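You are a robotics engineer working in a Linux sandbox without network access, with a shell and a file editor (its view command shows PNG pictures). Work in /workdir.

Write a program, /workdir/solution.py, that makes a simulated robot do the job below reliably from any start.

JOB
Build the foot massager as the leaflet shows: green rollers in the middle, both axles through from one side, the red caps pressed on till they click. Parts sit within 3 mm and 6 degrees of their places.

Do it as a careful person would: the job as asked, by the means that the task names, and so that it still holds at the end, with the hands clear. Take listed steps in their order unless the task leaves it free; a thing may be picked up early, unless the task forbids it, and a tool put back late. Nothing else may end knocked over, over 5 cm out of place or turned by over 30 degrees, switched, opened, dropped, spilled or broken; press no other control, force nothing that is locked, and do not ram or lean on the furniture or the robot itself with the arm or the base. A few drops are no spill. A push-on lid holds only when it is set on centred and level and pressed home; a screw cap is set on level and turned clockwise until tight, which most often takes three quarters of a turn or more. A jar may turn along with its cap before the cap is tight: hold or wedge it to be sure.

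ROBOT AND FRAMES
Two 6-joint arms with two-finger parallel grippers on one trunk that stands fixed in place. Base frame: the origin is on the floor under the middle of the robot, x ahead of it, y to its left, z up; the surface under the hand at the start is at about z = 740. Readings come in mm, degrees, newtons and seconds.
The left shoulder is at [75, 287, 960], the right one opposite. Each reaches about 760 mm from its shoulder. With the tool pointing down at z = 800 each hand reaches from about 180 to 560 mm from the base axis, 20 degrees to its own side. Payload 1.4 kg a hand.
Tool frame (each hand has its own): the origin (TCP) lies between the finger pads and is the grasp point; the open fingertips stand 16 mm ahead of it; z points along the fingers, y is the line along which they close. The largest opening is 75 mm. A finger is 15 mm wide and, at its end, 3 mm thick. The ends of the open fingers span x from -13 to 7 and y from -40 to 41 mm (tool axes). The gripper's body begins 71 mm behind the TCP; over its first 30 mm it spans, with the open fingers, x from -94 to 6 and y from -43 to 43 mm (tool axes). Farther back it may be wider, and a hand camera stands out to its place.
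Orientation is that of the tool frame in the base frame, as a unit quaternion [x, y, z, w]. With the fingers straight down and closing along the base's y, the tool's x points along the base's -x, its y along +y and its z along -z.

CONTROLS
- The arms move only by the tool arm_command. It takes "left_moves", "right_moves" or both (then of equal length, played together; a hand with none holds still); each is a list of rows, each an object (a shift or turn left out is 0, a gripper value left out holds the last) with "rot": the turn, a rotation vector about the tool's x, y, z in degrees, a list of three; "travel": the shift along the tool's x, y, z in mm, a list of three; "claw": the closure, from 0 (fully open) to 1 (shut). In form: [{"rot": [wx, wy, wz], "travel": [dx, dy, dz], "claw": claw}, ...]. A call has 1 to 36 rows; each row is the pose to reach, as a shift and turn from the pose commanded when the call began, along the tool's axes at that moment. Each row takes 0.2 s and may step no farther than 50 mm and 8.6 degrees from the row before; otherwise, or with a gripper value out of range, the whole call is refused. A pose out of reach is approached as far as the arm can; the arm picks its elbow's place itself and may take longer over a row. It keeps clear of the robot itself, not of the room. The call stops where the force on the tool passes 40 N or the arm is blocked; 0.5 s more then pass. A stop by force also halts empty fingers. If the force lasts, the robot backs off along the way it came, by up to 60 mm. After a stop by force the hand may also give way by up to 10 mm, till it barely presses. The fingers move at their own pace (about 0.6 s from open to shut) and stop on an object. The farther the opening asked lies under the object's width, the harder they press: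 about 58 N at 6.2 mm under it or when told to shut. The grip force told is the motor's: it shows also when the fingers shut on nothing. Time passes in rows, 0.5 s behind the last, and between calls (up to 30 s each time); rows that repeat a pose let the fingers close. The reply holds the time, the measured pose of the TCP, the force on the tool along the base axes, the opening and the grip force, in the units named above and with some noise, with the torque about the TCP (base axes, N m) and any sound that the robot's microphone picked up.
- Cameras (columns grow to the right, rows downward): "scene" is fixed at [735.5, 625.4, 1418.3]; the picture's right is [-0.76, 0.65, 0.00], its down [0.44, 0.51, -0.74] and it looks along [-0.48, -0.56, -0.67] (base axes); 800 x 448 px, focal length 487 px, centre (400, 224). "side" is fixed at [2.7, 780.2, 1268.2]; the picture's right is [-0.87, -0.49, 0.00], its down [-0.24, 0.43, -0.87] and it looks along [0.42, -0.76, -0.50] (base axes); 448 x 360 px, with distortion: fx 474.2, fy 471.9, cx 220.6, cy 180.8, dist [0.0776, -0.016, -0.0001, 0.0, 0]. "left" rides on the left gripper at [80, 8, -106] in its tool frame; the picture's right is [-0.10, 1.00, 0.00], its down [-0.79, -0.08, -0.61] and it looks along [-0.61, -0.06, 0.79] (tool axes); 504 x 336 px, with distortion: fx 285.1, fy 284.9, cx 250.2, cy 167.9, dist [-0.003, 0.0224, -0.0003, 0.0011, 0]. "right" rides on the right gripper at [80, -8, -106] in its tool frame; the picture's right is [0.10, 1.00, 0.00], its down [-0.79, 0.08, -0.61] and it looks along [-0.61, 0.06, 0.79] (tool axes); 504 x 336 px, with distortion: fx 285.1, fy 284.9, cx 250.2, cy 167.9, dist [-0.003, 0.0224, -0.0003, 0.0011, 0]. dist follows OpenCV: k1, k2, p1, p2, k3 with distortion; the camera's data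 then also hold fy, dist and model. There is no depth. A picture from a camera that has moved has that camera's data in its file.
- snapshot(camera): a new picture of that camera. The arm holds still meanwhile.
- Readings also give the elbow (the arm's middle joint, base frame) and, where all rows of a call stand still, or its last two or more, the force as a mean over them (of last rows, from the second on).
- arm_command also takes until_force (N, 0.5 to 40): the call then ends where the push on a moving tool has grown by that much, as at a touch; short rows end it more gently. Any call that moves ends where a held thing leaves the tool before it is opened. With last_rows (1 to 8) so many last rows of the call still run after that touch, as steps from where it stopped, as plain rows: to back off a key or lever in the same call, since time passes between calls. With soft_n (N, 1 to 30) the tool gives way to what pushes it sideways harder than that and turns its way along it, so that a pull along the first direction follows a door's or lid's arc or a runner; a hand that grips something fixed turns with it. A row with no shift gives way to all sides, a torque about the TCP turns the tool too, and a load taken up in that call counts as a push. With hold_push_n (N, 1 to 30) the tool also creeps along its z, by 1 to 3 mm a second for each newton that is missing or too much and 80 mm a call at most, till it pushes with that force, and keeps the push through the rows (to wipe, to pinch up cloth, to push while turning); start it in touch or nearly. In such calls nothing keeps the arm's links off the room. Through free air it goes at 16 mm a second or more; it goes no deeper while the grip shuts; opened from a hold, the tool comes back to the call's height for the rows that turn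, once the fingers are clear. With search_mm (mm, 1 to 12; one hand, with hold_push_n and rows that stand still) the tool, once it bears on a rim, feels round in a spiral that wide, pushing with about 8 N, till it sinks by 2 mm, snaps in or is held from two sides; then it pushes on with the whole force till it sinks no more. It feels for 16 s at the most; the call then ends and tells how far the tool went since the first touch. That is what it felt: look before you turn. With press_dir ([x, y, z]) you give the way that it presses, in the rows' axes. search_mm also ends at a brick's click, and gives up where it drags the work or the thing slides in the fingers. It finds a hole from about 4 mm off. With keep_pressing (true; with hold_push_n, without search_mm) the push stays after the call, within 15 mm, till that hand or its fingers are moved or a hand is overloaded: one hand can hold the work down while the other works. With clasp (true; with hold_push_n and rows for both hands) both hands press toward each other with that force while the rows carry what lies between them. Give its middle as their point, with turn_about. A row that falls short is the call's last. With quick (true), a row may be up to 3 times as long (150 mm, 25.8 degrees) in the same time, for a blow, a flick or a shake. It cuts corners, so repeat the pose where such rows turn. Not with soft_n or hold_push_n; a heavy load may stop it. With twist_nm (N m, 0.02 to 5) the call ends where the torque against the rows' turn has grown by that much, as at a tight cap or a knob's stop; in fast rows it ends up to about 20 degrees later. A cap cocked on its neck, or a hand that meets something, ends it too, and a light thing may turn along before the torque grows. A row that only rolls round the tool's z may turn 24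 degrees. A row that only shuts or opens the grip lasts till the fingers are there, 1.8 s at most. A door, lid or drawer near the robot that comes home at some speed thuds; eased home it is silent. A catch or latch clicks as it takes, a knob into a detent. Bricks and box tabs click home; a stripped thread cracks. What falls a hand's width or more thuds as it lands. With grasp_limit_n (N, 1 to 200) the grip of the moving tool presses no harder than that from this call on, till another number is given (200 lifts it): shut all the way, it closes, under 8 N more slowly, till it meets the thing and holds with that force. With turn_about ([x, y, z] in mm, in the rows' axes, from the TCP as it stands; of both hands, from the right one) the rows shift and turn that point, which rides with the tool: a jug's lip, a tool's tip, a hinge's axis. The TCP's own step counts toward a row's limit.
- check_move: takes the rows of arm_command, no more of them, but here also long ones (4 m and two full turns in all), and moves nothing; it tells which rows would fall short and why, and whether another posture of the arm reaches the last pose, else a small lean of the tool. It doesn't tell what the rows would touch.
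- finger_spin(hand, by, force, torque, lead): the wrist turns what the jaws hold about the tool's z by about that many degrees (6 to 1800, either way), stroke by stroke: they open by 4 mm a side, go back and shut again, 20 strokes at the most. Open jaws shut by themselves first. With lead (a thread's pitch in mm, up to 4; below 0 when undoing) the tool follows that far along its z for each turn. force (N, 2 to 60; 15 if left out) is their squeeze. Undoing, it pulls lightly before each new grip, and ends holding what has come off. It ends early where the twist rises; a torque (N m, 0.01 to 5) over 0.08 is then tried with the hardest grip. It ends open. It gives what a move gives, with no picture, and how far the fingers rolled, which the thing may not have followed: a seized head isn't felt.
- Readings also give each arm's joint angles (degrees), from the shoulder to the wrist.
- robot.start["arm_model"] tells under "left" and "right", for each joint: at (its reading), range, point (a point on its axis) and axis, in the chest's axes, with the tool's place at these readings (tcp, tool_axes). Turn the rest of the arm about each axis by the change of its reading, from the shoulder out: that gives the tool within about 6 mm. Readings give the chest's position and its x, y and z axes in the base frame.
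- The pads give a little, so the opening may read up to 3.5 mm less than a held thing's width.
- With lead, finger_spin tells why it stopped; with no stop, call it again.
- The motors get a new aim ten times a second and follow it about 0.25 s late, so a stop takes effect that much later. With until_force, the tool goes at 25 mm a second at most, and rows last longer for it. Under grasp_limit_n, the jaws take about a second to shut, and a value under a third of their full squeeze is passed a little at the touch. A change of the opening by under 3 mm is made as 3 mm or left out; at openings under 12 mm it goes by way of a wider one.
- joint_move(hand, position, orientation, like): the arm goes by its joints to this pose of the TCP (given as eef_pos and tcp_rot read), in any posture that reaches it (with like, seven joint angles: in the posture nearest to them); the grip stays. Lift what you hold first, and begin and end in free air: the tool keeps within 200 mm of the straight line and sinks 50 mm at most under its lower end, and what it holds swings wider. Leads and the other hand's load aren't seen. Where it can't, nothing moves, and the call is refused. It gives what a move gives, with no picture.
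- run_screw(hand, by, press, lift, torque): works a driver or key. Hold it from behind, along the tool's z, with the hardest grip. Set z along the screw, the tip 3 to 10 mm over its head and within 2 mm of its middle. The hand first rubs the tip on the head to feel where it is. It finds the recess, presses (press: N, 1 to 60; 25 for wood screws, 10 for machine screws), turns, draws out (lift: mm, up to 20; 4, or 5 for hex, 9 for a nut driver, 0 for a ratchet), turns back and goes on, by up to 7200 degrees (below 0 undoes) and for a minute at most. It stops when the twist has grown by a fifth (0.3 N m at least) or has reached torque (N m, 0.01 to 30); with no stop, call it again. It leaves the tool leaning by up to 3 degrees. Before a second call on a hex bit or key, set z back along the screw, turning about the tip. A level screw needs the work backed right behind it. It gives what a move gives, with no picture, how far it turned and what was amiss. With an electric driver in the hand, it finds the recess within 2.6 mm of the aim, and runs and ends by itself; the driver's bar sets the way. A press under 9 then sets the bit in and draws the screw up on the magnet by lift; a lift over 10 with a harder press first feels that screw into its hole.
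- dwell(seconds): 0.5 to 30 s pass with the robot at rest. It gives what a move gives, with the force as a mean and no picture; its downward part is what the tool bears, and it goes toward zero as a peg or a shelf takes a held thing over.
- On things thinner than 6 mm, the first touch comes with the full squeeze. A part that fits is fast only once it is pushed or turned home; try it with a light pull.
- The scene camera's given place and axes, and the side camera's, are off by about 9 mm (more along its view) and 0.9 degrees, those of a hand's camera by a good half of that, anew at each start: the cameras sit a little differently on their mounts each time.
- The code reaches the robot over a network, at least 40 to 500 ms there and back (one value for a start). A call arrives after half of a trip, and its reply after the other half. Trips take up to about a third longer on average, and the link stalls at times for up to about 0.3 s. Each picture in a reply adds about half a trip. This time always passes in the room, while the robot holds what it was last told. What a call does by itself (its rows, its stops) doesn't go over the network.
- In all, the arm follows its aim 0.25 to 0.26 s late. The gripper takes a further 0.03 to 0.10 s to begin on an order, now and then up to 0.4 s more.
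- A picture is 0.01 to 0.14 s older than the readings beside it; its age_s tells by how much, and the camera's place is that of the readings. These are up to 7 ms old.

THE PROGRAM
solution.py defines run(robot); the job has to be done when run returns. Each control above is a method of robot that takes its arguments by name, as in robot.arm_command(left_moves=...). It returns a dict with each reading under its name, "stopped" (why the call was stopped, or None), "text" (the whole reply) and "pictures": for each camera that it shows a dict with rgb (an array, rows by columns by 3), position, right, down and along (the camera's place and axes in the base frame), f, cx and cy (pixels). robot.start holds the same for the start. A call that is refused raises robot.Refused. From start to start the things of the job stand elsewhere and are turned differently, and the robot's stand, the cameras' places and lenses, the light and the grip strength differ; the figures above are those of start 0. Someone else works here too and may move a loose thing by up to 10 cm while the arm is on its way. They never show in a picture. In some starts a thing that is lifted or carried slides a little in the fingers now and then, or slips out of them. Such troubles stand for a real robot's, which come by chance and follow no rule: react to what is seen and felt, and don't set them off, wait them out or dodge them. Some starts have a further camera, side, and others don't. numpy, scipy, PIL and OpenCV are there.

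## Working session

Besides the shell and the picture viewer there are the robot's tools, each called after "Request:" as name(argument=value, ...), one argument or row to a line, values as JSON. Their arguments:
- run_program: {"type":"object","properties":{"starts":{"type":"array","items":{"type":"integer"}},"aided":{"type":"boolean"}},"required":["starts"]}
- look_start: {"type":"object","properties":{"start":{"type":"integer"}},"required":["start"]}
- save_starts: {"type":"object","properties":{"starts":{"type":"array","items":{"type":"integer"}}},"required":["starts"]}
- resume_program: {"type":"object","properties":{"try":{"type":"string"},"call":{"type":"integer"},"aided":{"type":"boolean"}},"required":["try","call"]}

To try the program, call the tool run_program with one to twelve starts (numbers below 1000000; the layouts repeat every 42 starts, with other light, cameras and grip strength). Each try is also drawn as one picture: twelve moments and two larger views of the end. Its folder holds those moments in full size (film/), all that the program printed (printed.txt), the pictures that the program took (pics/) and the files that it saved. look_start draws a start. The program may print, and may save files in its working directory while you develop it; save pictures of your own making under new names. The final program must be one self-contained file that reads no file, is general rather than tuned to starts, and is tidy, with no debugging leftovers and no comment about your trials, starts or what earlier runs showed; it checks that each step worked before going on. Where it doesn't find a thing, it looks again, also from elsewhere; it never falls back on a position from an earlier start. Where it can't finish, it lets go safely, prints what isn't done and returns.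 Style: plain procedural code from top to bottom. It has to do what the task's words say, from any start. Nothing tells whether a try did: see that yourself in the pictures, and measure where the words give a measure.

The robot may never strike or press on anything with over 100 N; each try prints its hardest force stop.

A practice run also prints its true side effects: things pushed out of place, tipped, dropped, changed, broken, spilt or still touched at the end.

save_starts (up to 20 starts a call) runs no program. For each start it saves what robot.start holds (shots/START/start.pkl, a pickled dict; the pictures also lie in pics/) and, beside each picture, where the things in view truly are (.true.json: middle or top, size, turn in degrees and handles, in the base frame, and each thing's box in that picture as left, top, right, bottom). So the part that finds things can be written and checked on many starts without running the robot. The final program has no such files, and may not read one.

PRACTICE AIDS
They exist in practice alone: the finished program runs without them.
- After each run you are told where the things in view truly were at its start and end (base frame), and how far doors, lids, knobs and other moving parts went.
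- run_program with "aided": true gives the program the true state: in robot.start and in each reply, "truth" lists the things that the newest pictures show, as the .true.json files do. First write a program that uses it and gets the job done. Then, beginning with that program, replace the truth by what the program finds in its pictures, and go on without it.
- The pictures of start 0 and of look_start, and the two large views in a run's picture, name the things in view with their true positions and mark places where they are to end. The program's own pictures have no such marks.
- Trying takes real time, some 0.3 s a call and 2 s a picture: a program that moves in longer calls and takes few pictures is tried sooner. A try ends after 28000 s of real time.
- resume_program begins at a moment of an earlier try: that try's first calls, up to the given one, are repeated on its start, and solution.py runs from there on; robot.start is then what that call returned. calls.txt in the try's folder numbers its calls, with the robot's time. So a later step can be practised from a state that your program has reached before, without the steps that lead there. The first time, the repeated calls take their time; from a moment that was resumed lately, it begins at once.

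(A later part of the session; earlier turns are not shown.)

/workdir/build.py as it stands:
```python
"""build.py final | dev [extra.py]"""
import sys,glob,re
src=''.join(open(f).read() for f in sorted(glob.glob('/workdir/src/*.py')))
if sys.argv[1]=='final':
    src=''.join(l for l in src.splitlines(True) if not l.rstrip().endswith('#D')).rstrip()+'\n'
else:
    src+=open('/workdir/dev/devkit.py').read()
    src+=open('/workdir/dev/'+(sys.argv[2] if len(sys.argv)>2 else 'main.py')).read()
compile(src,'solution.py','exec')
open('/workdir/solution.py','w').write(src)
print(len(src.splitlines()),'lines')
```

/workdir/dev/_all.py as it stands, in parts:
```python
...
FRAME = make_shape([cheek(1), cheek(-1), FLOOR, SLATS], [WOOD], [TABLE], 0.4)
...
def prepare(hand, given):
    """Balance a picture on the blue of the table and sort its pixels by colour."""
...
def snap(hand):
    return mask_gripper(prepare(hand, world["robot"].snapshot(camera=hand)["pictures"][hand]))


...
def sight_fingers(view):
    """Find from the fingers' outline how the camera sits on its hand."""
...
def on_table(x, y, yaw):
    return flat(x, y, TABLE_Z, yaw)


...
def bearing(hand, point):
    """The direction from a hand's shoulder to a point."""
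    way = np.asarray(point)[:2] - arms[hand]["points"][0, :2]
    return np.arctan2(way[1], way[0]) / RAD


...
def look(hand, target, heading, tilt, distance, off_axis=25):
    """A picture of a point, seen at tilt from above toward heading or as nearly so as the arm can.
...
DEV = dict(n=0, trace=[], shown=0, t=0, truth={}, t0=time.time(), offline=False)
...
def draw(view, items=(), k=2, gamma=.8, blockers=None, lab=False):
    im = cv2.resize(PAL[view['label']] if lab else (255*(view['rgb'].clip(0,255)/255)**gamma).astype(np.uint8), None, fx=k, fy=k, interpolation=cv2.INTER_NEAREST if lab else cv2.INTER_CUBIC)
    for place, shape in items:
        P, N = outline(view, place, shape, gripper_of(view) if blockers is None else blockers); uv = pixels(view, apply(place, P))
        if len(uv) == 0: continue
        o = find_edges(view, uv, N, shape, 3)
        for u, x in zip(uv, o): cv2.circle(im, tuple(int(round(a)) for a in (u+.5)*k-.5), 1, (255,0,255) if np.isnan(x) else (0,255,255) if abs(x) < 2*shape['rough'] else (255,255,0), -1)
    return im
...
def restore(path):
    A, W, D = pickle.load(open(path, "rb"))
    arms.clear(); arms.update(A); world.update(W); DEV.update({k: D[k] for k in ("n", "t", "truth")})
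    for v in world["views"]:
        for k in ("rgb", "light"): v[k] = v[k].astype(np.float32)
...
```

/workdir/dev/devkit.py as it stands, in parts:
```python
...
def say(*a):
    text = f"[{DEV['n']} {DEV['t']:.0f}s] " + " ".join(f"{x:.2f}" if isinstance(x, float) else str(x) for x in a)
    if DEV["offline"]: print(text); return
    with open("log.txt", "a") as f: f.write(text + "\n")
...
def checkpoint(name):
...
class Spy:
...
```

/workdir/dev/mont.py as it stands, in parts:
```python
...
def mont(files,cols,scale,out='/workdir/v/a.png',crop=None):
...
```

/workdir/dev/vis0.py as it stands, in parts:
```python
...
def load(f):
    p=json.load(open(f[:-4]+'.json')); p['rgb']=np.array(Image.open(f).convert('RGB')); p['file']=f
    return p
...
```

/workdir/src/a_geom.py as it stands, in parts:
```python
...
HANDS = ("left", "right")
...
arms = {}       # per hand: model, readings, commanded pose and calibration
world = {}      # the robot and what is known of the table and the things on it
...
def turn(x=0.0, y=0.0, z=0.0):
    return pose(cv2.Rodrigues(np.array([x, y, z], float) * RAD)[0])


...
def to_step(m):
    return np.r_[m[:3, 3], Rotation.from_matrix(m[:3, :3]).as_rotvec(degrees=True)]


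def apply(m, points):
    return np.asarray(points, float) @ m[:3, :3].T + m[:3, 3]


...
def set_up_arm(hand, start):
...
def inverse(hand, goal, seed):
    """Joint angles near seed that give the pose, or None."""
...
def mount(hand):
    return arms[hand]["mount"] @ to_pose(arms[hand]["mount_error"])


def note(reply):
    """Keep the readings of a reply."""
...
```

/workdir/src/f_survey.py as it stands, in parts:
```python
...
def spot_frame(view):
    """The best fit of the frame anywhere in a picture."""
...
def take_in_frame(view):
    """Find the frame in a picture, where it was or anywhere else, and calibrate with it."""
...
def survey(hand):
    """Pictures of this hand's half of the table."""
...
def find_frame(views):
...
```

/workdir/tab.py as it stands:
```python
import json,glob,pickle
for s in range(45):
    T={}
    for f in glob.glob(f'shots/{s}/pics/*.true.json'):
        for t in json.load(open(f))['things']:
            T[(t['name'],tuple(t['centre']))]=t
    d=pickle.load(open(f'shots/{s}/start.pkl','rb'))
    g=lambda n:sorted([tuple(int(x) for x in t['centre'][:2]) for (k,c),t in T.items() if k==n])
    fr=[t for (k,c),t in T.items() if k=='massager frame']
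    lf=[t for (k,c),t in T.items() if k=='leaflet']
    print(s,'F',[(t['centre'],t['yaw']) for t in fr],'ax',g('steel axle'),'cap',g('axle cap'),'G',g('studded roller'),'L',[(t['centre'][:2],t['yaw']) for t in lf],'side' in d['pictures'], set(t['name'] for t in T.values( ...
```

```bash
cd /workdir && cat src/f_survey.py dev/devkit.py dev/m1.py dev/lib.py dev/mont.py
```

```text
# ---------------------------------------------------------------- the frame's place

def fit_frame(view, place):
    found = fit(view, place, FRAME, [20, 20, 20, 4, 4, 4], [10, 8, 6, 4, 3, 2, 2])
    level = found["place"][2, 2] > np.cos(10 * RAD) and abs(found["place"][2, 3] - TABLE_Z) < 35
    found["score"] = found["agree"] * found["share"] if level and found["agree"] > 45 and found["share"] > 0.68 else 0
    return found


def spot_frame(view):
    """The best fit of the frame anywhere in a picture."""
    wood = seen_from_above(view, TABLE_Z + 30) == WOOD
    density = cv2.blur(wood.astype(np.float32), (27, 27))
    guesses = []
    for x, y in peaks(density, 0.35, 70)[:5]:
        tried = [slide(view, on_table(x, y, yaw), FRAME, 35) for yaw in range(0, 180, 12)]
        guesses += sorted(tried, key=lambda each: -each[1])[:3]
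    fits = [fit_frame(view, place) for place, _ in sorted(guesses, key=lambda each: -each[1])[:7]]
    return max(fits, key=lambda found: found["score"], default=dict(score=0))


def add_stand(place):
    world["stands"].append(np.array([place[0, 3], place[1, 3], yaw_of(place)]))
    world["frame"] = on_table(*world["stands"][-1])


def take_in_frame(view):
    """Find the frame in a picture, where it was or anywhere else, and calibrate with it."""
    expected = world["frame"]
    found = fit_frame(view, slide(view, expected, FRAME, 50)[0])
    if not found["score"]:
        found = spot_frame(view)
    if not found["score"]:
        say("frame not in view"); show(view, [(expected, FRAME)], "noframe")  #D
        return False
    if (inv(expected) @ found["place"])[0, 0] < 0:
        flip = np.diag([-1, -1, 1, -1, -1, 1])
        found.update(place=found["place"] @ turn(z=180), information=flip @ found["information"] @ flip)
    trained = sum(sighting["view"]["hand"] == view["hand"] for sighting in world["sightings"]) > 4
    distance, angle = gap_between(expected, found["place"])
    say("frame seen", view["hand"], found["agree"], found["share"], to_step(inv(expected) @ found["place"]))  #D
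    if distance > (9 if trained else 60) or angle > (3 if trained else 12):
        add_stand(found["place"])
    sight_frame(view, found)
    calibrate()
    return True


def study_frame(hand, count):
    """Look at the frame from all round, which calibrates the arm near it."""
    park(OTHER[hand])
    for i, swerve in enumerate(np.linspace(-95, 95, count)):
        middle = apply(world["frame"], (0, 0, 25))
        view = look(hand, middle, bearing(hand, middle) + swerve, (15, 42)[i % 2], (310, 280)[i % 2])
        if view:
            world["views"].append(view)
            take_in_frame(view)


# ---------------------------------------------------------------- a map of the table

CELL = 4.0
MAP_CORNER = np.array([100.0, -600.0])
GRID = np.stack(np.meshgrid(np.arange(100, 860, CELL), np.arange(-600, 700, CELL), indexing="ij"), -1)
UNSEEN = 255


def on_map(layer, points, outside=0):
    return lookup(layer, ((np.asarray(points)[..., :2] - MAP_CORNER) / CELL)[..., ::-1], outside)


def seen_from_above(view, height):
    """The picture's colours laid on the map, as if everything were at this height."""
    points = np.dstack([GRID, np.full(GRID.shape[:2], height)])
    label = lookup(np.where(view["gripper"], UNSEEN, view["label"]), pixels(view, points), UNSEEN)
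    return np.where(norm(points - view["camera"][:3, 3], axis=2) < 560, label, UNSEEN)


def peaks(layer, least, apart):
    """The places of a map's highest values, the best first."""
    layer, found = layer.copy(), []
    while layer.max() > least and len(found) < 12:
        found.append(GRID[np.unravel_index(layer.argmax(), layer.shape)])
        layer[norm(GRID - found[-1], axis=2) < apart] = least
    return found


def clear_of_leaflet(points):
    """The leaflet leans away from the robot, so there is more room higher up."""
    if "leaflet" not in world:
        return True
    height = points[:, 2:] - TABLE_Z
    room = on_map(world["leaflet"], points - height * [0.4, 0, 0], 99)
    return bool(((room > 10) | (height[:, 0] > 285)).all())


def survey(hand):
    """Pictures of this hand's half of the table."""
    park(OTHER[hand])
    side = SIDE[hand]
    spots = [(290, 340, 22, 0), (290, 90, 22, 0), (440, 90, 24, 0), (440, 330, 24, 0),
             (590, 330, 40, 0), (590, 90, 40, 0)]
    views = [look(hand, (x, side * y + 50, TABLE_Z), heading, tilt, 350) for x, y, tilt, heading in spots]
    views = [view for view in views if view]
    world["views"] += views
    return views


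def find_frame(views):
    found, view = max(((spot_frame(view), view) for view in views), key=lambda each: each[0]["score"])
    say("spotted", found["score"], found.get("place", np.eye(4))[:3, 3])  #D
    if found["score"]:
        add_stand(found["place"])
        sight_frame(view, found)
        calibrate()
    return found["score"] > 0




# ======== development only
import pickle, time, os, sys, traceback
from PIL import Image
np.set_printoptions(precision=1, suppress=True, linewidth=200)
DEV = dict(n=0, trace=[], shown=0, t=0, truth={}, t0=time.time(), offline=False)
PAL = np.array([(0,0,0),(60,90,200),(128,128,128),(240,200,100),(130,60,20),(255,0,0),(0,200,0)], np.uint8)
def say(*a):
    text = f"[{DEV['n']} {DEV['t']:.0f}s] " + " ".join(f"{x:.2f}" if isinstance(x, float) else str(x) for x in a)
    if DEV["offline"]: print(text); return
    with open("log.txt", "a") as f: f.write(text + "\n")
def trace(hand, path, aims, way, before, touching):
    DEV["trace"].append(dict(n=DEV["n"], hand=hand, goal=path[-1], aim=aims[-1], way=way, before=before, q=arms[hand]["q"], touching=touching, rows=len(path), droop=arms[hand]["droop"].copy()))
def draw(view, items=(), k=2, gamma=.8, blockers=None, lab=False):
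    im = cv2.resize(PAL[view['label']] if lab else (255*(view['rgb'].clip(0,255)/255)**gamma).astype(np.uint8), None, fx=k, fy=k, interpolation=cv2.INTER_NEAREST if lab else cv2.INTER_CUBIC)
    for place, shape in items:
        P, N = outline(view, place, shape, gripper_of(view) if blockers is None else blockers); uv = pixels(view, apply(place, P))
        if len(uv) == 0: continue
        o = find_edges(view, uv, N, shape, 3)
        for u, x in zip(uv, o): cv2.circle(im, tuple(int(round(a)) for a in (u+.5)*k-.5), 1, (255,0,255) if np.isnan(x) else (0,255,255) if abs(x) < 2*shape['rough'] else (255,255,0), -1)
    return im
def show(view, items, name, blockers=None):
    if DEV["offline"]: return
    Image.fromarray(draw(view, items, blockers=blockers)).save(f"o{DEV['n']:03d}_{name}.jpg", quality=88)
def checkpoint(name):
    keep = {k: v for k, v in world.items() if k != "robot"}
    def slim(v): return {k: (x if k not in ("rgb", "light") else x.astype(np.float16)) for k, x in v.items()}
    memo = {}
    def one(v, full):
        if id(v) not in memo: memo[id(v)] = slim(v) if full else {k: x for k, x in v.items() if k in ("hand", "q")}
        return memo[id(v)]
    keep["views"] = [one(v, name in ("survey", "studied")) for v in world["views"]]
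    if name not in ("survey", "studied"): keep["views"] = []
    keep["sightings"] = [dict(s, view=one(s["view"], False)) for s in world["sightings"]]
    pickle.dump((arms, keep, DEV), open(f"state_{name}.pkl", "wb")); say("CHECKPOINT", name)
def restore(path):
    A, W, D = pickle.load(open(path, "rb"))
    arms.clear(); arms.update(A); world.update(W); DEV.update({k: D[k] for k in ("n", "t", "truth")})
    for v in world["views"]:
        for k in ("rgb", "light"): v[k] = v[k].astype(np.float32)
class Spy:
    def __init__(self, robot): self.robot = robot; self.start = robot.start; self.Refused = robot.Refused; self.see(robot.start)
    def see(self, r):
        DEV["t"] = r.get("t", DEV["t"])
        if r.get("truth"): DEV["truth"][DEV["n"]] = r["truth"]
        odd = [l for l in r.get("text", "").split("\n") if l and not l.startswith(("t:", "left", "right", "chest"))]
        if odd and "t" in r and DEV["n"]: say("TEXT", odd)
        return r
    def __getattr__(self, name):
        def call(**k):
            r = getattr(self.robot, name)(**k); DEV["n"] += 1
            return self.see(r)
        return call
def truth(name=""):
    if not DEV["truth"]: return []
    return [(t["name"][:6], t["centre"], t["yaw"], t["tilt"]) for t in DEV["truth"][max(DEV["truth"])] if name in t["name"]]
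def run(robot):
    robot = Spy(robot)
    world.update(robot=robot, sightings=[], stands=[], views=[], heard="")
    for hand in HANDS: set_up_arm(hand, robot.start)
    note(robot.start)
    world["views"] += [sight_fingers(prepare(hand, robot.start["pictures"][hand])) for hand in HANDS]
    try:
        survey("left"); survey("right")
        checkpoint("survey")
        find_frame(world["views"])
        study_frame("right", 7); study_frame("left", 7)
        say(world["stands"], truth("frame"), [s["misfit"].round() for s in world["sightings"]])
        rng = np.random.default_rng(0)
        for k in range(6):
            g = shift(*(np.array([400, 150, 860]) + rng.uniform(-60, 60, 3) * [1, 1, .2])) @ downward(-80 + rng.uniform(-20, 20), 25)
            travel("left", g); e = [miss("left", g, [(0, 0, 0)])]
            for i in range(4): follow("left", [joints_for("left", g)] * 2); e.append(miss("left", g, [(0, 0, 0)]))
            for i in range(3): g = shift(y=-25) @ g; move("left", g); e.append(miss("left", g, [(0, 0, 0)]))
            say("settle", np.array(e))
    finally:
        checkpoint("studied"); say("real", time.time() - DEV["t0"])
"""offline access to the solution's pieces"""
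import glob,pickle,os,json,time
_src=''.join(open(f).read() for f in sorted(glob.glob('/workdir/src/*.py')))+open('/workdir/dev/devkit.py').read()
open('/workdir/dev/_all.py','w').write(_src)
exec(compile(_src,'/workdir/dev/_all.py','exec'))
DEV['offline']=True
np.set_printoptions(precision=2,suppress=True,linewidth=200)
from mont import mont
def begin_offline(st):
    arms.clear();world.clear();world.update(sightings=[],stands=[],views=[])
    for h in HANDS: set_up_arm(h,st)
    note(st)
    return {h:sight_fingers(prepare(h,st['pictures'][h])) for h in HANDS}
def crop(view,im,pt,r,k):
    u,v=(pixels(view,np.array(pt))*k).astype(int);im=np.pad(im,((r*k*2,)*2,(r*k*2,)*2,(0,0)));u=np.clip(u,-r*k,504*k)+2*r*k;v=np.clip(v,-r*k,336*k)+2*r*k
    return np.ascontiguousarray(im[v-r*k:v+r*k,u-r*k:u+r*k])
def load_pic(f,gap=75):
    p=json.load(open(f[:-4]+'.json'));p['rgb']=np.array(Image.open(f).convert('RGB'));h='left' if 'left' in f.split('/')[-1] else 'right'
    arms[h]['gap']=gap;C=given_camera(p)@inv(arms[h]['mount']);arms[h]['q']=joints_for(h,arms[h]['base']@C)+arms[h]['zero']
    return mask_gripper(prepare(h,p))
import sys,glob
from PIL import Image, ImageDraw
def mont(files,cols,scale,out='/workdir/v/a.png',crop=None):
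    ims=[Image.open(f).convert('RGB') if isinstance(f,str) else Image.fromarray(f) for f in files]
    if crop: ims=[i.crop(crop) for i in ims]
    ims=[i.resize((int(i.width*scale),int(i.height*scale)),Image.LANCZOS) for i in ims]
    w=max(i.width for i in ims);h=max(i.height for i in ims)
    W=Image.new('RGB',(w*cols,h*((len(ims)+cols-1)//cols)))
    for k,i in enumerate(ims):
        if isinstance(files[k],str): ImageDraw.Draw(i).text((3,3),files[k].split('/')[-1],fill=(255,255,0))
        W.paste(i,((k%cols)*w,(k//cols)*h))
    W.save(out)
if __name__=='__main__':
    d=glob.glob(f'/workdir/runs/{sys.argv[1]}*')[0]
    cols=int(sys.argv[2]);sc=float(sys.argv[3])
    al=[f for f in sorted(glob.glob(f'{d}/pics/*.png'),key=lambda f:int(f.split('/')[-1].split('_')[0])) if '/000_' not in f]
    fs=[al[int(a)] for a in sys.argv[4:]]
    mont(fs,cols,sc)
```

```bash
cd /workdir && python3 tab.py; ls runs/010_start20; cat runs/010_start20/log.txt
```

```text
0 F [([426.0, 309.0, 767.0], 79.0)] ax [(254, 271), (308, 271)] cap [(291, -271), (291, -211)] G [(351, -170), (426, -310)] L [([659.0, 95.0], -93.0)] True 
1 F [([559.0, 242.0, 767.0], 47.0)] ax [(304, 221), (358, 221)] cap [(341, -321), (341, -261)] G [(401, -220), (476, -360)] L [([657.0, -132.0], -94.0)] True 
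2 F [([285.0, -29.0, 767.0], 35.0)] ax [(253, 271), (307, 271)] cap [(291, -271), (291, -211)] G [(351, -170), (426, -310)] L [([598.0, 3.0], -95.0)] True 
3 F [([488.0, 35.0, 767.0], 18.0)] ax [(354, 321), (408, 321)] cap [(391, -221), (391, -120)] G [(451, -120), (526, -260)] L [] True 
4 F [([476.0, -39.0, 767.0], 142.0)] ax [(353, 221), (407, 221)] cap [(391, -321), (391, -261)] G [(451, -220), (526, -360)] L [] True 
5 F [([421.0, 209.0, 767.0], -85.0)] ax [(304, 421), (358, 421)] cap [(341, -121), (341, -61)] G [(401, -20), (476, -160)] L [([668.0, 219.0], -96.0)] True 
6 F [([483.0, 37.0, 767.0], -29.0)] ax [(304, 321), (358, 321)] cap [(341, -221), (341, -161)] G [(401, -120), (476, -260)] L [] True 
7 F [([487.0, 57.0, 767.0], -81.0)] ax [(354, 321), (408, 321)] cap [(391, -161), (396, -265)] G [(451, -120), (526, -260)] L [] True 
8 F [([468.0, 174.0, 767.0], 7.0)] ax [(304, 221), (358, 221)] cap [(333, -219), (341, -321)] G [(401, -220), (476, -360)] L [] True 
9 F [([391.0, 137.0, 767.0], 77.0)] ax [(304, 371), (358, 371)] cap [(341, -111), (351, -213)] G [(401, -70), (476, -210)] L [([651.0, 202.0], -88.0)] True 
10 F [([487.0, -1.0, 767.0], -104.0)] ax [(404, 221), (458, 221)] cap [(441, -321), (441, -261)] G [(501, -220), (576, -360)] L [] True 
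11 F [([490.0, -38.0, 767.0], 168.0)] ax [(404, 221), (458, 221)] cap [(441, -321), (441, -261)] G [(501, -220), (576, -360)] L [] True 
12 F [([500.0, 104.0, 767.0], 27.0)] ax [(404, 321), (458, 321)] cap [(441, -221), (441, -161)] G [(501, -120), (576, -260)] L [] True 
13 F [([522.0, 98.0, 767.0], 90.0)] ax [(404, 321), (458, 321)] cap [(441, -221), (441, -161)] G [(501, -120), (576, -260)] L [] True 
14 F [([480.0, 1.0, 767.0], 72.0)] ax [(404, 221), (458, 221)] cap [(438, -363), (441, -261)] G [(501, -220), (576, -360)] L [] True 
15 F [([355.0, 111.0, 767.0], -147.0)] ax [(304, 321), (358, 321)] cap [(334, -113), (341, -221)] G [(401, -120), (476, -260)] L [([707.0, 198.0], -78.0)] True 
16 F [([516.0, 52.0, 767.0], -157.0)] ax [(404, 271), (458, 271)] cap [(441, -271), (441, -211)] G [(501, -170), (576, -310)] L [] True 
17 F [([483.0, 278.0, 767.0], -22.0)] ax [(304, 421), (358, 421)] cap [(341, -121), (341, -61)] G [(401, -20), (476, -160)] L [([760.0, 180.0], -82.0)] True 
18 F [([447.0, 35.0, 767.0], 31.0)] ax [(304, 271), (358, 271)] cap [(341, -271), (341, -211)] G [(401, -170), (476, -310)] L [] True 
19 F [([428.0, -11.0, 767.0], 125.0)] ax [(304, 221), (358, 221)] cap [(341, -321), (341, -261)] G [(401, -220), (476, -360)] L [] True 
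20 F [([490.0, 105.0, 767.0], -136.0)] ax [(454, 321), (508, 321)] cap [(491, -221), (491, -161)] G [(551, -120), (626, -260)] L [] True 
21 F [([428.0, 59.0, 767.0], -17.0)] ax [(304, 271), (358, 271)] cap [(331, -165), (341, -211)] G [(401, -170), (476, -310)] L [] True 
22 F [([479.0, 127.0, 767.0], -12.0)] ax [(404, 421), (458, 421)] cap [(441, -121), (441, -61)] G [(501, -20), (576, -160)] L [] True 
23 F [([528.0, -15.0, 767.0], 88.0)] ax [(404, 271), (458, 271)] cap [(441, -271), (441, -211)] G [(501, -170), (576, -310)] L [] True 
24 F [([463.0, 63.0, 767.0], 85.0)] ax [(254, 371), (308, 371)] cap [(291, -171), (291, -111)] G [(351, -70), (426, -210)] L [([684.0, 199.0], -94.0)] True 
25 F [([427.0, 30.0, 767.0], 95.0)] ax [(303, 221), (357, 221)] cap [(341, -321), (341, -261)] G [(401, -220), (476, -360)] L [] True 
26 F [([358.0, 176.0, 767.0], 168.0)] ax [(254, 371), (308, 371)] cap [(291, -171), (291, -111)] G [(351, -70), (426, -210)] L [([662.0, 70.0], -100.0)] True 
27 F [([364.0, 99.0, 767.0], -8.0)] ax [(254, 321), (308, 321)] cap [(291, -221), (291, -161)] G [(351, -120), (426, -260)] L [([639.0, 205.0], -100.0)] True 
28 F [([485.0, 46.0, 767.0], -100.0)] ax [(304, 271), (358, 271)] cap [(332, -312), (341, -211)] G [(401, -170), (476, -310)] L [] True 
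29 F [([462.0, 154.0, 767.0], 54.0)] ax [(353, 371), (407, 371)] cap [(385, -211), (391, -111)] G [(451, -70), (526, -210)] L [] True 
30 F [([601.0, 170.0, 767.0], 41.0)] ax [(404, 221), (458, 221)] cap [(441, -321), (441, -261)] G [(501, -220), (576, -360)] L [] True 
31 F [([549.0, 67.0, 767.0], -12.0)] ax [(354, 371), (408, 371)] cap [(391, -171), (391, -111)] G [(451, -70), (526, -210)] L [] True 
32 F [([373.0, 86.0, 767.0], 167.0)] ax [(304, 371), (358, 371)] cap [(341, -111), (349, -63)] G [(401, -70), (476, -210)] L [([644.0, 201.0], -88.0)] True 
33 F [([376.0, 42.0, 767.0], 157.0)] ax [(354, 271), (408, 271)] cap [(391, -271), (391, -211)] G [(451, -170), (526, -310)] L [] True 
34 F [([324.0, -5.0, 767.0], 20.0)] ax [(253, 221), (307, 221)] cap [(291, -321), (291, -261)] G [(351, -220), (426, -360)] L [] True 
35 F [([507.0, 43.0, 767.0], -140.0)] ax [(404, 271), (458, 271)] cap [(441, -271), (441, -211)] G [(501, -170), (576, -310)] L [] True 
36 F [([508.0, 194.0, 767.0], -165.0)] ax [(304, 321), (358, 321)] cap [(341, -221), (341, -161)] G [(401, -120), (476, -260)] L [] True 
37 F [([524.0, 300.0, 767.0], -82.0)] ax [(304, 371), (358, 371)] cap [(341, -171), (341, -111)] G [(401, -70), (476, -210)] L [([744.0, 168.0], -96.0)] True 
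38 F [([537.0, 250.0, 767.0], -5.0)] ax [(353, 371), (407, 371)] cap [(391, -171), (391, -111)] G [(451, -70), (526, -210)] L [([755.0, 251.0], -94.0)] True 
39 F [([310.0, -7.0, 767.0], 162.0)] ax [(304, 271), (358, 271)] cap [(341, -271), (341, -211)] G [(401, -170), (476, -310)] L [] True 
40 F [([468.0, 292.0, 767.0], 87.0)] ax [(303, 371), (357, 371)] cap [(341, -171), (341, -111)] G [(401, -70), (476, -210)] L [([688.0, 242.0], -98.0)] True 
41 F [([557.0, -14.0, 767.0], -112.0)] ax [(404, 271), (458, 271)] cap [(441, -271), (441, -211)] G [(501, -170), (576, -310)] L [] True 
42 F [([426.0, 309.0, 767.0], 79.0)] ax [(254, 271), (308, 271)] cap [(291, -271), (291, -211)] G [(351, -170), (426, -310)] L [([659.0, 95.0], -93.0)] True 
43 F [([559.0, 242.0, 767.0], 47.0)] ax [(304, 221), (358, 221)] cap [(341, -321), (341, -261)] G [(401, -220), (476, -360)] L [([657.0, -132.0], -94.0)] True 
44 F [([285.0, -29.0, 767.0], 35.0)] ax [(254, 271), (308, 271)] cap [(291, -271), (291, -211)] G [(351, -170), (426, -310)] L [([598.0, 3.0], -95.0)] True 
calls.txt
film
film.png
log.txt
o038_noframe.jpg
pics
printed.txt
solution.py
state_studied.pkl
state_survey.pkl
[26 39s] CHECKPOINT survey
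[26 39s] spotted 145.16 [486.7 118.3 734.3]
[28 49s] frame seen right 168 0.97 [24.9 29.9 23.5  2.3 -6.1 -3.8]
[30 53s] frame seen right 166 0.88 [-5.1 -1.   1.8 -0.3 -0.6 -0.2]
[32 56s] frame seen right 163 0.91 [30.  -2.  28.  -0.2 -4.5  0. ]
[34 60s] frame seen right 193 0.98 [-0.1  0.9  0.2 -0.3  0.1 -0.1]
[36 63s] frame seen right 158 0.87 [ 1.7  1.8 -1.3 -0.1  0.  -0. ]
[38 67s] frame not in view
[40 72s] frame seen right 163 0.94 [-17.8   1.3 -15.6  -0.5   1.7  -0.2]
[44 86s] frame seen left 184 0.97 [16.3 -1.7 -0.7  0.3 -0.2 -0. ]
[46 89s] frame seen left 160 0.78 [-0.3 -1.6  0.7 -1.   0.1  0.1]
[48 92s] frame seen left 191 0.96 [ 1.4 -0.3  0.5  0.3 -0.4  0.2]
[50 95s] frame seen left 218 0.93 [ 0.4 -0.9  0.  -0.4  0.   0.1]
[52 98s] frame seen left 177 0.95 [-0.2 -0.1  0.1  0.1  0.   0.2]
[54 102s] frame seen left 185 0.93 [ 1.   0.7 -0.1  0.1  0.3  0. ]
[56 105s] frame seen left 145 0.76 [ 0.3 -0.6  0.3 -0.4  0.1 -0.1]
[56 105s] [array([493.2,  94.1,  41.9]), array([491.6,  91.9,  41.9])] [('massag', [490.0, 105.0, 767.0], -136.0, 0)] [np.float64(1.0), np.float64(0.0), np.float64(1.0), np.float64(4.0), np.float64(10.0), np.float64(3052.0), np.float64(2.0), np.float64(5.0), np.float64(837.0), np.float64(1.0), np.float64(2.0), np.float64(2.0), np.float64(2.0), np.float64(1.0), np.float64(3.0), np.float64(1.0)]
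[65 126s] settle [1.4 2.6 0.5 1.1 1.2 1.3 0.6 0.8]
[73 139s] settle [4.6 1.9 1.9 1.  1.7 3.2 2.2 0.6]
[81 152s] settle [2.8 1.3 2.1 2.1 1.3 2.1 0.7 0.4]
[89 164s] settle [3.2 1.3 1.8 1.4 1.7 2.1 0.5 1. ]
[97 177s] settle [3.4 1.1 1.5 2.  0.8 0.8 0.8 0.8]
[105 190s] settle [1.5 3.8 2.5 1.2 1.1 1.7 1.4 0.6]
[105 190s] CHECKPOINT studied
[105 190s] real 126.49
```

View /workdir/start0/pics/000_scene.png

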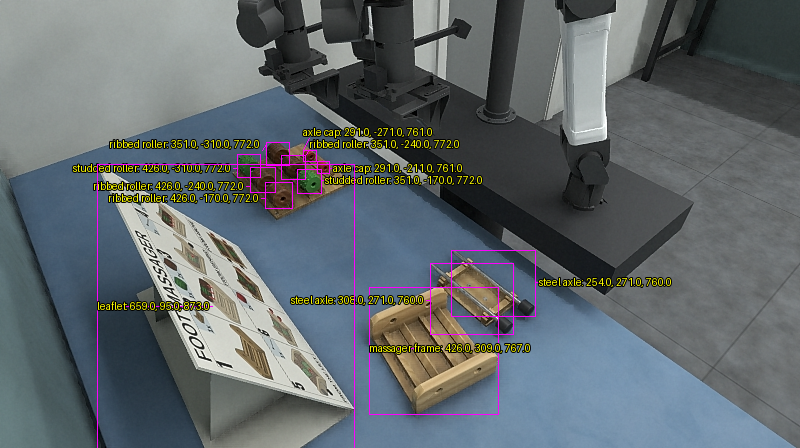

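View /workdir/runs/010_start20/o038_noframe.jpg

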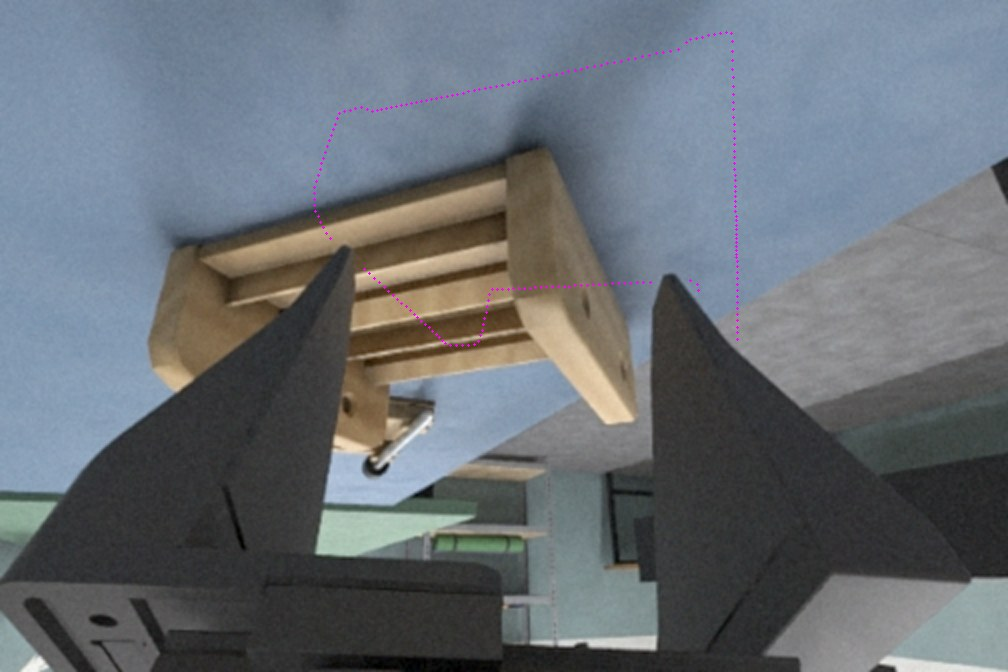

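```bash
cd /workdir/dev && cat > t22.py <<'E'
from lib import *
restore('../runs/010_start20/state_studied.pkl')
for h in HANDS: print(h,arms[h]['zero'],arms[h]['mount_error'],arms[h]['base_error'], arms[h]['limits'].tolist())
for i,v in enumerate(world['views']):
    print(i,v['hand'],v['q'])
for s in world['sightings']: print(s['view']['hand'],s['view']['q'],s['stand'],round(s['misfit']))
for t in DEV['trace'][12:26]: print(t['n'],t['hand'],t['rows'],'goal',t['goal'],'q',t['q'],'d',t['q']-t['goal'])
E
OMP_NUM_THREADS=1 python3 t22.py; sed -n 25,45p ../runs/010_start20/calls.txt | cut -c1-200; ls ../runs/010_start20/pics | head -80
```

```text
left [ 0.86 -0.2  -0.61 -2.85 -2.45 -2.36] [-0.37  1.5   2.66  0.26 -0.09 -0.08] [-8.59  2.78  1.83  0.24  0.45 -0.  ] [[-148.0, 173.0], [-88.0, 118.0], [2.0, 175.0], [-88.0, 88.0], [2.0, 178.0], [-118.0, 118.0]]
right [-0.98  1.57 -2.32  6.45  1.99 -1.4 ] [-2.25  4.03  6.29  0.08  0.12 -0.  ] [ 8.59 -2.78 -3.22 -0.28  0.38 -0.  ] [[-148.0, 173.0], [-88.0, 118.0], [2.0, 175.0], [-88.0, 88.0], [2.0, 178.0], [-118.0, 118.0]]
0 left [-28.21   5.18 101.5   73.02  90.6  -27.93]
1 right [-37.78   5.17  88.45  85.43  90.39 -37.75]
2 left [-20.41  -6.95 117.    71.98  90.86 -20.42]
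3 left [ 37.37   3.   108.42  71.64  88.37  37.42]
4 left [24.92 28.36 75.54 77.65 89.65 24.81]
5 left [-11.48  20.93  85.36  73.96  90.49 -11.2 ]
6 left [-9.93 27.73 81.68 56.27 87.33 -9.54]
7 left [22.52 33.95 71.64 60.68 95.55 21.65]
8 right [  5.05 -10.09 119.58  73.59  89.68   5.13]
9 right [50.79 17.62 90.96 73.85 87.77 50.83]
10 right [44.15 24.12 84.37 63.79 97.9  43.48]
11 right [ 4.68 19.11 87.87 73.56 89.88  4.37]
12 right [ 4.17 26.05 84.07 54.82 91.02  3.79]
13 right [33.74 48.78 46.79 72.07 98.3  32.76]
14 right [ 40.98  55.77  34.58  72.19  86.83 113.1 ]
15 right [49.99 43.58 63.14 47.76 98.52 71.85]
16 right [40.86 57.23 28.72 73.65 80.22 53.01]
17 right [45.15 45.85 57.55 54.73 88.54  3.77]
18 right [ 39.57  52.29  38.6   71.57  80.25 -33.13]
19 right [ 29.63  65.85  29.95  65.12  59.91 -73.98]
20 right [ 49.02  45.23  59.98  48.81 100.14 -88.37]
21 left [ 32.08  21.64  93.75  53.2  102.59 -86.59]
22 left [ 15.12  39.87  69.3   69.57  77.17 -68.77]
23 left [ 34.44  32.68  75.58  67.01 105.54 -20.85]
24 left [25.95 24.81 93.27 48.11 92.99  3.15]
25 left [17.07 33.42 73.4  68.56 79.7  27.74]
26 left [ 35.32  43.89  62.43  72.17 108.83  75.82]
27 left [18.81 25.87 85.36 56.69 82.58 91.28]
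left [-28.21   5.18 101.5   73.02  90.6  -27.93] None 1
right [-37.78   5.17  88.45  85.43  90.39 -37.75] None 0
left [22.52 33.95 71.64 60.68 95.55 21.65] 0 1
right [ 40.98  55.77  34.58  72.19  86.83 113.1 ] 0 4
right [49.99 43.58 63.14 47.76 98.52 71.85] 0 10
right [40.86 57.23 28.72 73.65 80.22 53.01] 0 3052
right [45.15 45.85 57.55 54.73 88.54  3.77] 0 2
right [ 39.57  52.29  38.6   71.57  80.25 -33.13] 0 5
right [ 49.02  45.23  59.98  48.81 100.14 -88.37] 1 837
left [ 32.08  21.64  93.75  53.2  102.59 -86.59] 1 1
left [ 15.12  39.87  69.3   69.57  77.17 -68.77] 1 2
left [ 34.44  32.68  75.58  67.01 105.54 -20.85] 1 2
left [25.95 24.81 93.27 48.11 92.99  3.15] 1 2
left [17.07 33.42 73.4  68.56 79.7  27.74] 1 1
left [ 35.32  43.89  62.43  72.17 108.83  75.82] 1 3
left [18.81 25.87 85.36 56.69 82.58 91.28] 1 1
25 39.4 s arm_command
26 39.6 s snapshot
27 49.2 s arm_command
28 49.4 s snapshot
29 52.9 s arm_command
30 53.1 s snapshot
31 56.0 s arm_command
32 56.2 s snapshot
33 60.1 s arm_command
34 60.3 s snapshot
35 63.3 s arm_command
36 63.5 s snapshot
37 66.6 s arm_command
38 66.8 s snapshot
39 71.5 s arm_command
40 71.7 s snapshot
41 77.2 s arm_command
42 79.3 s arm_command
43 85.5 s arm_command
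44 85.7 s snapshot
45 88.8 s arm_command
000_left.json
000_left.png
000_right.json
000_right.png
000_scene.json
000_scene.png
000_side.json
000_side.png
003_left.json
003_left.png
006_left.json
006_left.png
008_left.json
008_left.png
011_left.json
011_left.png
013_left.json
013_left.png
016_left.json
016_left.png
020_right.json
020_right.png
022_right.json
022_right.png
025_right.json
025_right.png
027_right.json
027_right.png
030_right.json
030_right.png
032_right.json
032_right.png
035_right.json
035_right.png
037_right.json
037_right.png
040_right.json
040_right.png
042_right.json
042_right.png
045_right.json
045_right.png
047_right.json
047_right.png
050_right.json
050_right.png
056_left.json
056_left.png
058_left.json
058_left.png
061_left.json
061_left.png
063_left.json
063_left.png
066_left.json
066_left.png
068_left.json
068_left.png
071_left.json
071_left.png
```

```bash
cd /workdir/dev && cat > t22.py <<'E'
from lib import *
P='../runs/010_start20/state_studied.pkl'
restore(P)
D=pickle.load(open(P,'rb'))[2]
for t in D['trace'][12:24]: print(t['n'],t['hand'],t['rows'],'goal',t['goal'],'q',t['q'],'d',t['q']-t['goal'])
F=on_table(*world['stands'][0]);ims=[]
for i in range(14,21):
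    v=world['views'][i]
    f=spot_frame(v)
    if not f['score']: print(i,'none');ims.append(draw(v,[(F,FRAME)],k=1));continue
    p=f['place']
    if (inv(F)@p)[0,0]<0:p=p@turn(z=180)
    cam=F@inv(p)@v['camera']
    T=inv(arms['right']['base'])@cam@inv(mount('right'))
    q=inverse('right',T,v['q'])
    print(i,f['agree'],f['share'],v['q'],'cam err',to_step(inv(v['camera'])@cam),'dq',None if q is None else q-v['q'])
    ims.append(draw(v,[(F,FRAME),(p,FRAME)],k=1))
mont(ims,3,1)
E
OMP_NUM_THREADS=1 python3 t22.py; cat ../runs/010_start20/pics/047_right.json; cat ../runs/010_start20/pics/040_right.json
```

```text
23 right 5 goal [ 4.21 25.58 84.55 54.9  91.09  4.07] q [ 4.18 25.69 84.57 54.59 90.94  3.91] d [-0.02  0.11  0.02 -0.32 -0.15 -0.17]
25 right 9 goal [33.8  48.95 46.26 72.23 98.28 32.9 ] q [33.75 48.59 47.28 71.79 98.28 32.8 ] d [-0.05 -0.37  1.02 -0.44 -0.   -0.11]
27 right 18 goal [ 41.08  55.89  34.49  71.91  86.86 113.19] q [ 41.08  56.53  33.11  72.86  86.95 113.18] d [-0.    0.64 -1.39  0.95  0.1  -0.  ]
29 right 10 goal [50.04 43.88 62.58 47.99 98.56 71.94] q [50.1  43.69 63.08 47.67 98.53 71.94] d [ 0.06 -0.19  0.5  -0.33 -0.03  0.  ]
31 right 8 goal [40.89 57.2  28.47 75.41 80.18 53.05] q [40.97 56.79 28.26 73.83 80.32 53.05] d [ 0.08 -0.41 -0.21 -1.58  0.14 -0.  ]
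33 right 11 goal [45.22 45.1  58.44 53.11 88.56  3.49] q [45.09 45.6  58.15 54.41 88.53  3.76] d [-0.14  0.5  -0.29  1.3  -0.03  0.27]
35 right 9 goal [ 39.28  52.28  38.62  71.41  79.95 -33.34] q [ 39.41  52.18  38.96  71.47  80.23 -33.24] d [ 0.13 -0.1   0.34  0.06  0.28  0.1 ]
37 right 10 goal [ 29.36  66.71  23.04  77.25  59.76 -74.12] q [ 29.43  65.22  27.62  65.8   59.84 -74.19] d [  0.07  -1.48   4.58 -11.45   0.08  -0.06]
39 right 9 goal [ 48.78  44.59  53.74  60.5   98.24 -88.11] q [ 48.8   45.37  59.84  48.9  100.06 -88.56] d [  0.02   0.78   6.1  -11.6    1.82  -0.45]
42 right 18 goal [ -5.92  -5.46 123.31  56.03  87.58  -5.7 ] q [ -4.27  -2.07 130.89  41.22  84.12  -3.45] d [  1.65   3.39   7.57 -14.81  -3.46   2.25]
43 left 17 goal [ 32.4   20.76  93.7   53.72 102.68 -86.42] q [ 32.13  21.69  93.66  53.09 102.63 -86.63] d [-0.27  0.93 -0.04 -0.63 -0.05 -0.21]
45 left 7 goal [ 15.16  39.93  69.18  69.27  76.65 -69.04] q [ 15.15  39.83  69.32  69.46  77.2  -68.73] d [-0.01 -0.1   0.14  0.19  0.55  0.3 ]
14 168 0.9710982658959537 [ 40.98  55.77  34.58  72.19  86.83 113.1 ] cam err [-1.47 -1.61 -0.97 -0.45  0.14  0.12] dq [-0.67  0.9  -1.15  5.9   2.54 -1.09]
15 169 0.8941798941798942 [49.99 43.58 63.14 47.76 98.52 71.85] cam err [ 2.61 -1.57  1.18 -0.07 -0.18 -0.26] dq [-0.8   2.62 -3.94  7.3   2.25 -1.28]
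16 163 0.9055555555555556 [40.86 57.23 28.72 73.65 80.22 53.01] cam err [ -8.85 -15.06   5.74   2.74  -2.68  -1.3 ] dq [-0.78 -1.19  7.63  3.27  2.08 -1.15]
17 193 0.9846938775510204 [45.15 45.85 57.55 54.73 88.54  3.77] cam err [-1.12 -0.9   0.5  -0.09  0.22  0.13] dq [-1.14  1.47 -1.94  6.1   1.69 -1.59]
18 157 0.8626373626373627 [ 39.57  52.29  38.6   71.57  80.25 -33.13] cam err [-0.8  -0.95 -1.95 -0.16  0.15  0.1 ] dq [-1.25  1.06 -1.54  6.21  1.7  -1.67]
19 none
20 164 0.9371428571428572 [ 49.02  45.23  59.98  48.81 100.14 -88.37] cam err [-11.47  -1.42 -11.52  -0.2   -1.48  -0.72] dq [-1.6   3.3  -8.21  8.87  1.42 -2.  ]
{"position": [572.8, -97.4, 917.5], "right": [-0.9128, -0.3351, -0.2336], "down": [-0.3218, 0.2381, 0.9164], "along": [-0.2515, 0.9116, -0.3252], "f": 285.1, "cx": 250.2, "cy": 167.9, "fy": 284.9, "dist": [-0.003, 0.0224, -0.0003, 0.0011, 0], "model": "radial", "age_s": 0.045}{"position": [330.7, 69.9, 1042.5], "right": [0.0595, 0.9289, 0.3657], "down": [0.689, -0.3033, 0.6582], "along": [0.7223, 0.2128, -0.658], "f": 285.1, "cx": 250.2, "cy": 167.9, "fy": 284.9, "dist": [-0.003, 0.0224, -0.0003, 0.0011, 0], "model": "radial", "age_s": 0.018}
```

View /workdir/v/a.png

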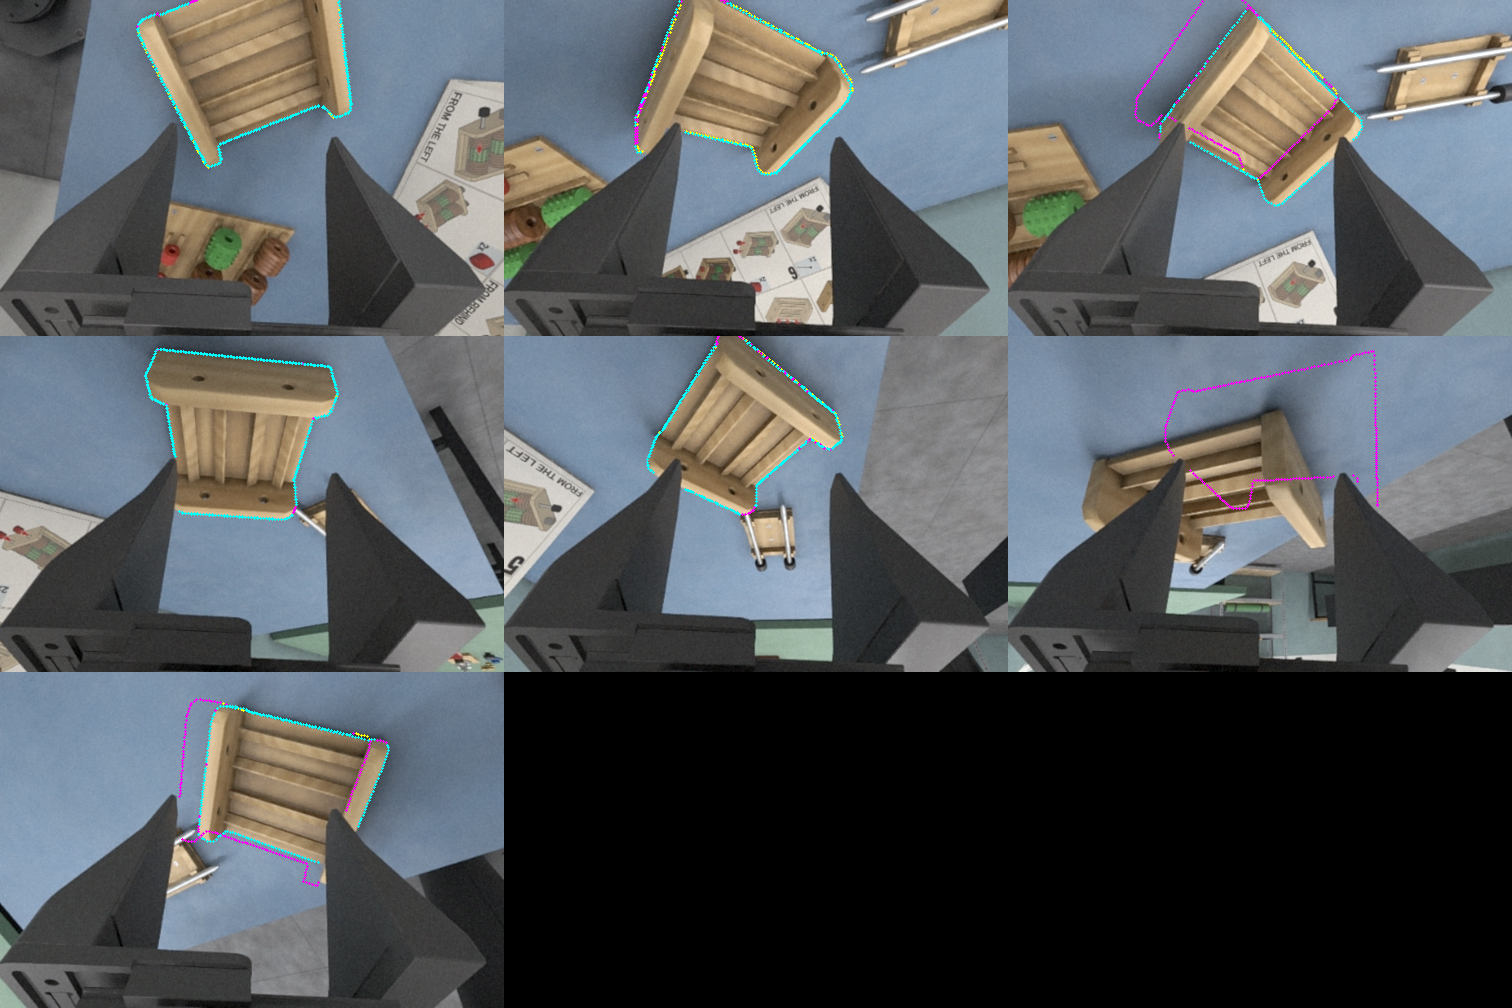

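```bash
cd /workdir && python3 - <<'E'
import re
s=open('dev/devkit.py').read()
s=s.replace('''        odd = [l''','''        if "text" in r and not DEV["offline"]: open("texts.txt", "a").write(f"--- {DEV['n']}\\n" + r["text"] + "\\n")
        odd = [l''')
open('dev/devkit.py','w').write(s)
E
cat > dev/m2.py <<'E'
def run(robot):
    robot = Spy(robot)
    world.update(robot=robot, sightings=[], stands=[], views=[], heard="")
    for hand in HANDS: set_up_arm(hand, robot.start)
    note(robot.start)
    world["views"] += [sight_fingers(prepare(hand, robot.start["pictures"][hand])) for hand in HANDS]
    try:
        survey("left"); survey("right")
        find_frame(world["views"])
        hand = "right"
        for i, swerve in enumerate(np.linspace(-95, 95, 7)):
            middle = apply(world["frame"], (0, 0, 25))
            view = look(hand, middle, bearing(hand, middle) + swerve, (15, 42)[i % 2], (310, 280)[i % 2])
            if view:
                world["views"].append(view)
                note(robot.dwell(seconds=1.5))
                world["views"].append(snap(hand))
                say(view["q"], world["views"][-1]["q"])
                take_in_frame(view)
    finally:
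        checkpoint("studied"); say("real", time.time() - DEV["t0"])
E
python3 build.py dev m2.py
```

```text
948 lines
```

Request:
run_program(
  starts=[20],
  aided=true,
)

```text
start 20: the program ran to its end; ended at 92 s after 54 calls; force stops 0; side effects: none; picture: runs/011_start20/film.png
truly, at the start (base frame, mm): massager frame middle [490.0, 105.0, 767.0], turned -136.0 degrees; ribbed roller middle [626.0, -120.0, 772.0], turned 65.0 degrees; studded roller middle [626.0, -260.0, 772.0], turned -96.0 degrees; ribbed roller middle [551.0, -190.0, 772.0], turned -145.0 degrees; ribbed roller middle [551.0, -260.0, 772.0], turned -158.0 degrees; studded roller middle [551.0, -120.0, 772.0], turned -12.0 degrees; ribbed roller middle [626.0, -190.0, 772.0], turned -96.0 degrees; steel axle middle [454.0, 321.0, 760.0], turned 0.0 degrees; steel axle middle [508.0, 321.0, 760.0], turned 0.0 degrees; axle cap middle [491.0, -161.0, 761.0], turned 90.0 degrees; axle cap middle [491.0, -221.0, 761.0], turned 90.0 degrees
truly, at the end (base frame, mm): massager frame middle [490.0, 105.0, 767.0], turned -136.0 degrees; ribbed roller middle [626.0, -120.0, 772.0], turned 65.0 degrees; studded roller middle [626.0, -260.0, 772.0], turned -96.0 degrees; ribbed roller middle [551.0, -190.0, 772.0], turned -145.0 degrees; ribbed roller middle [551.0, -260.0, 772.0], turned -158.0 degrees; studded roller middle [551.0, -120.0, 772.0], turned -12.0 degrees; ribbed roller middle [626.0, -190.0, 772.0], turned -96.0 degrees; steel axle middle [454.0, 321.0, 760.0], turned 0.0 degrees; steel axle middle [508.0, 321.0, 760.0], turned 0.0 degrees; axle cap middle [491.0, -161.0, 761.0], turned 90.0 degrees; axle cap middle [491.0, -221.0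, 761.0], turned 90.0 degrees; leaflet middle [877.0, 15.0, 873.0], turned -71.0 degrees
```

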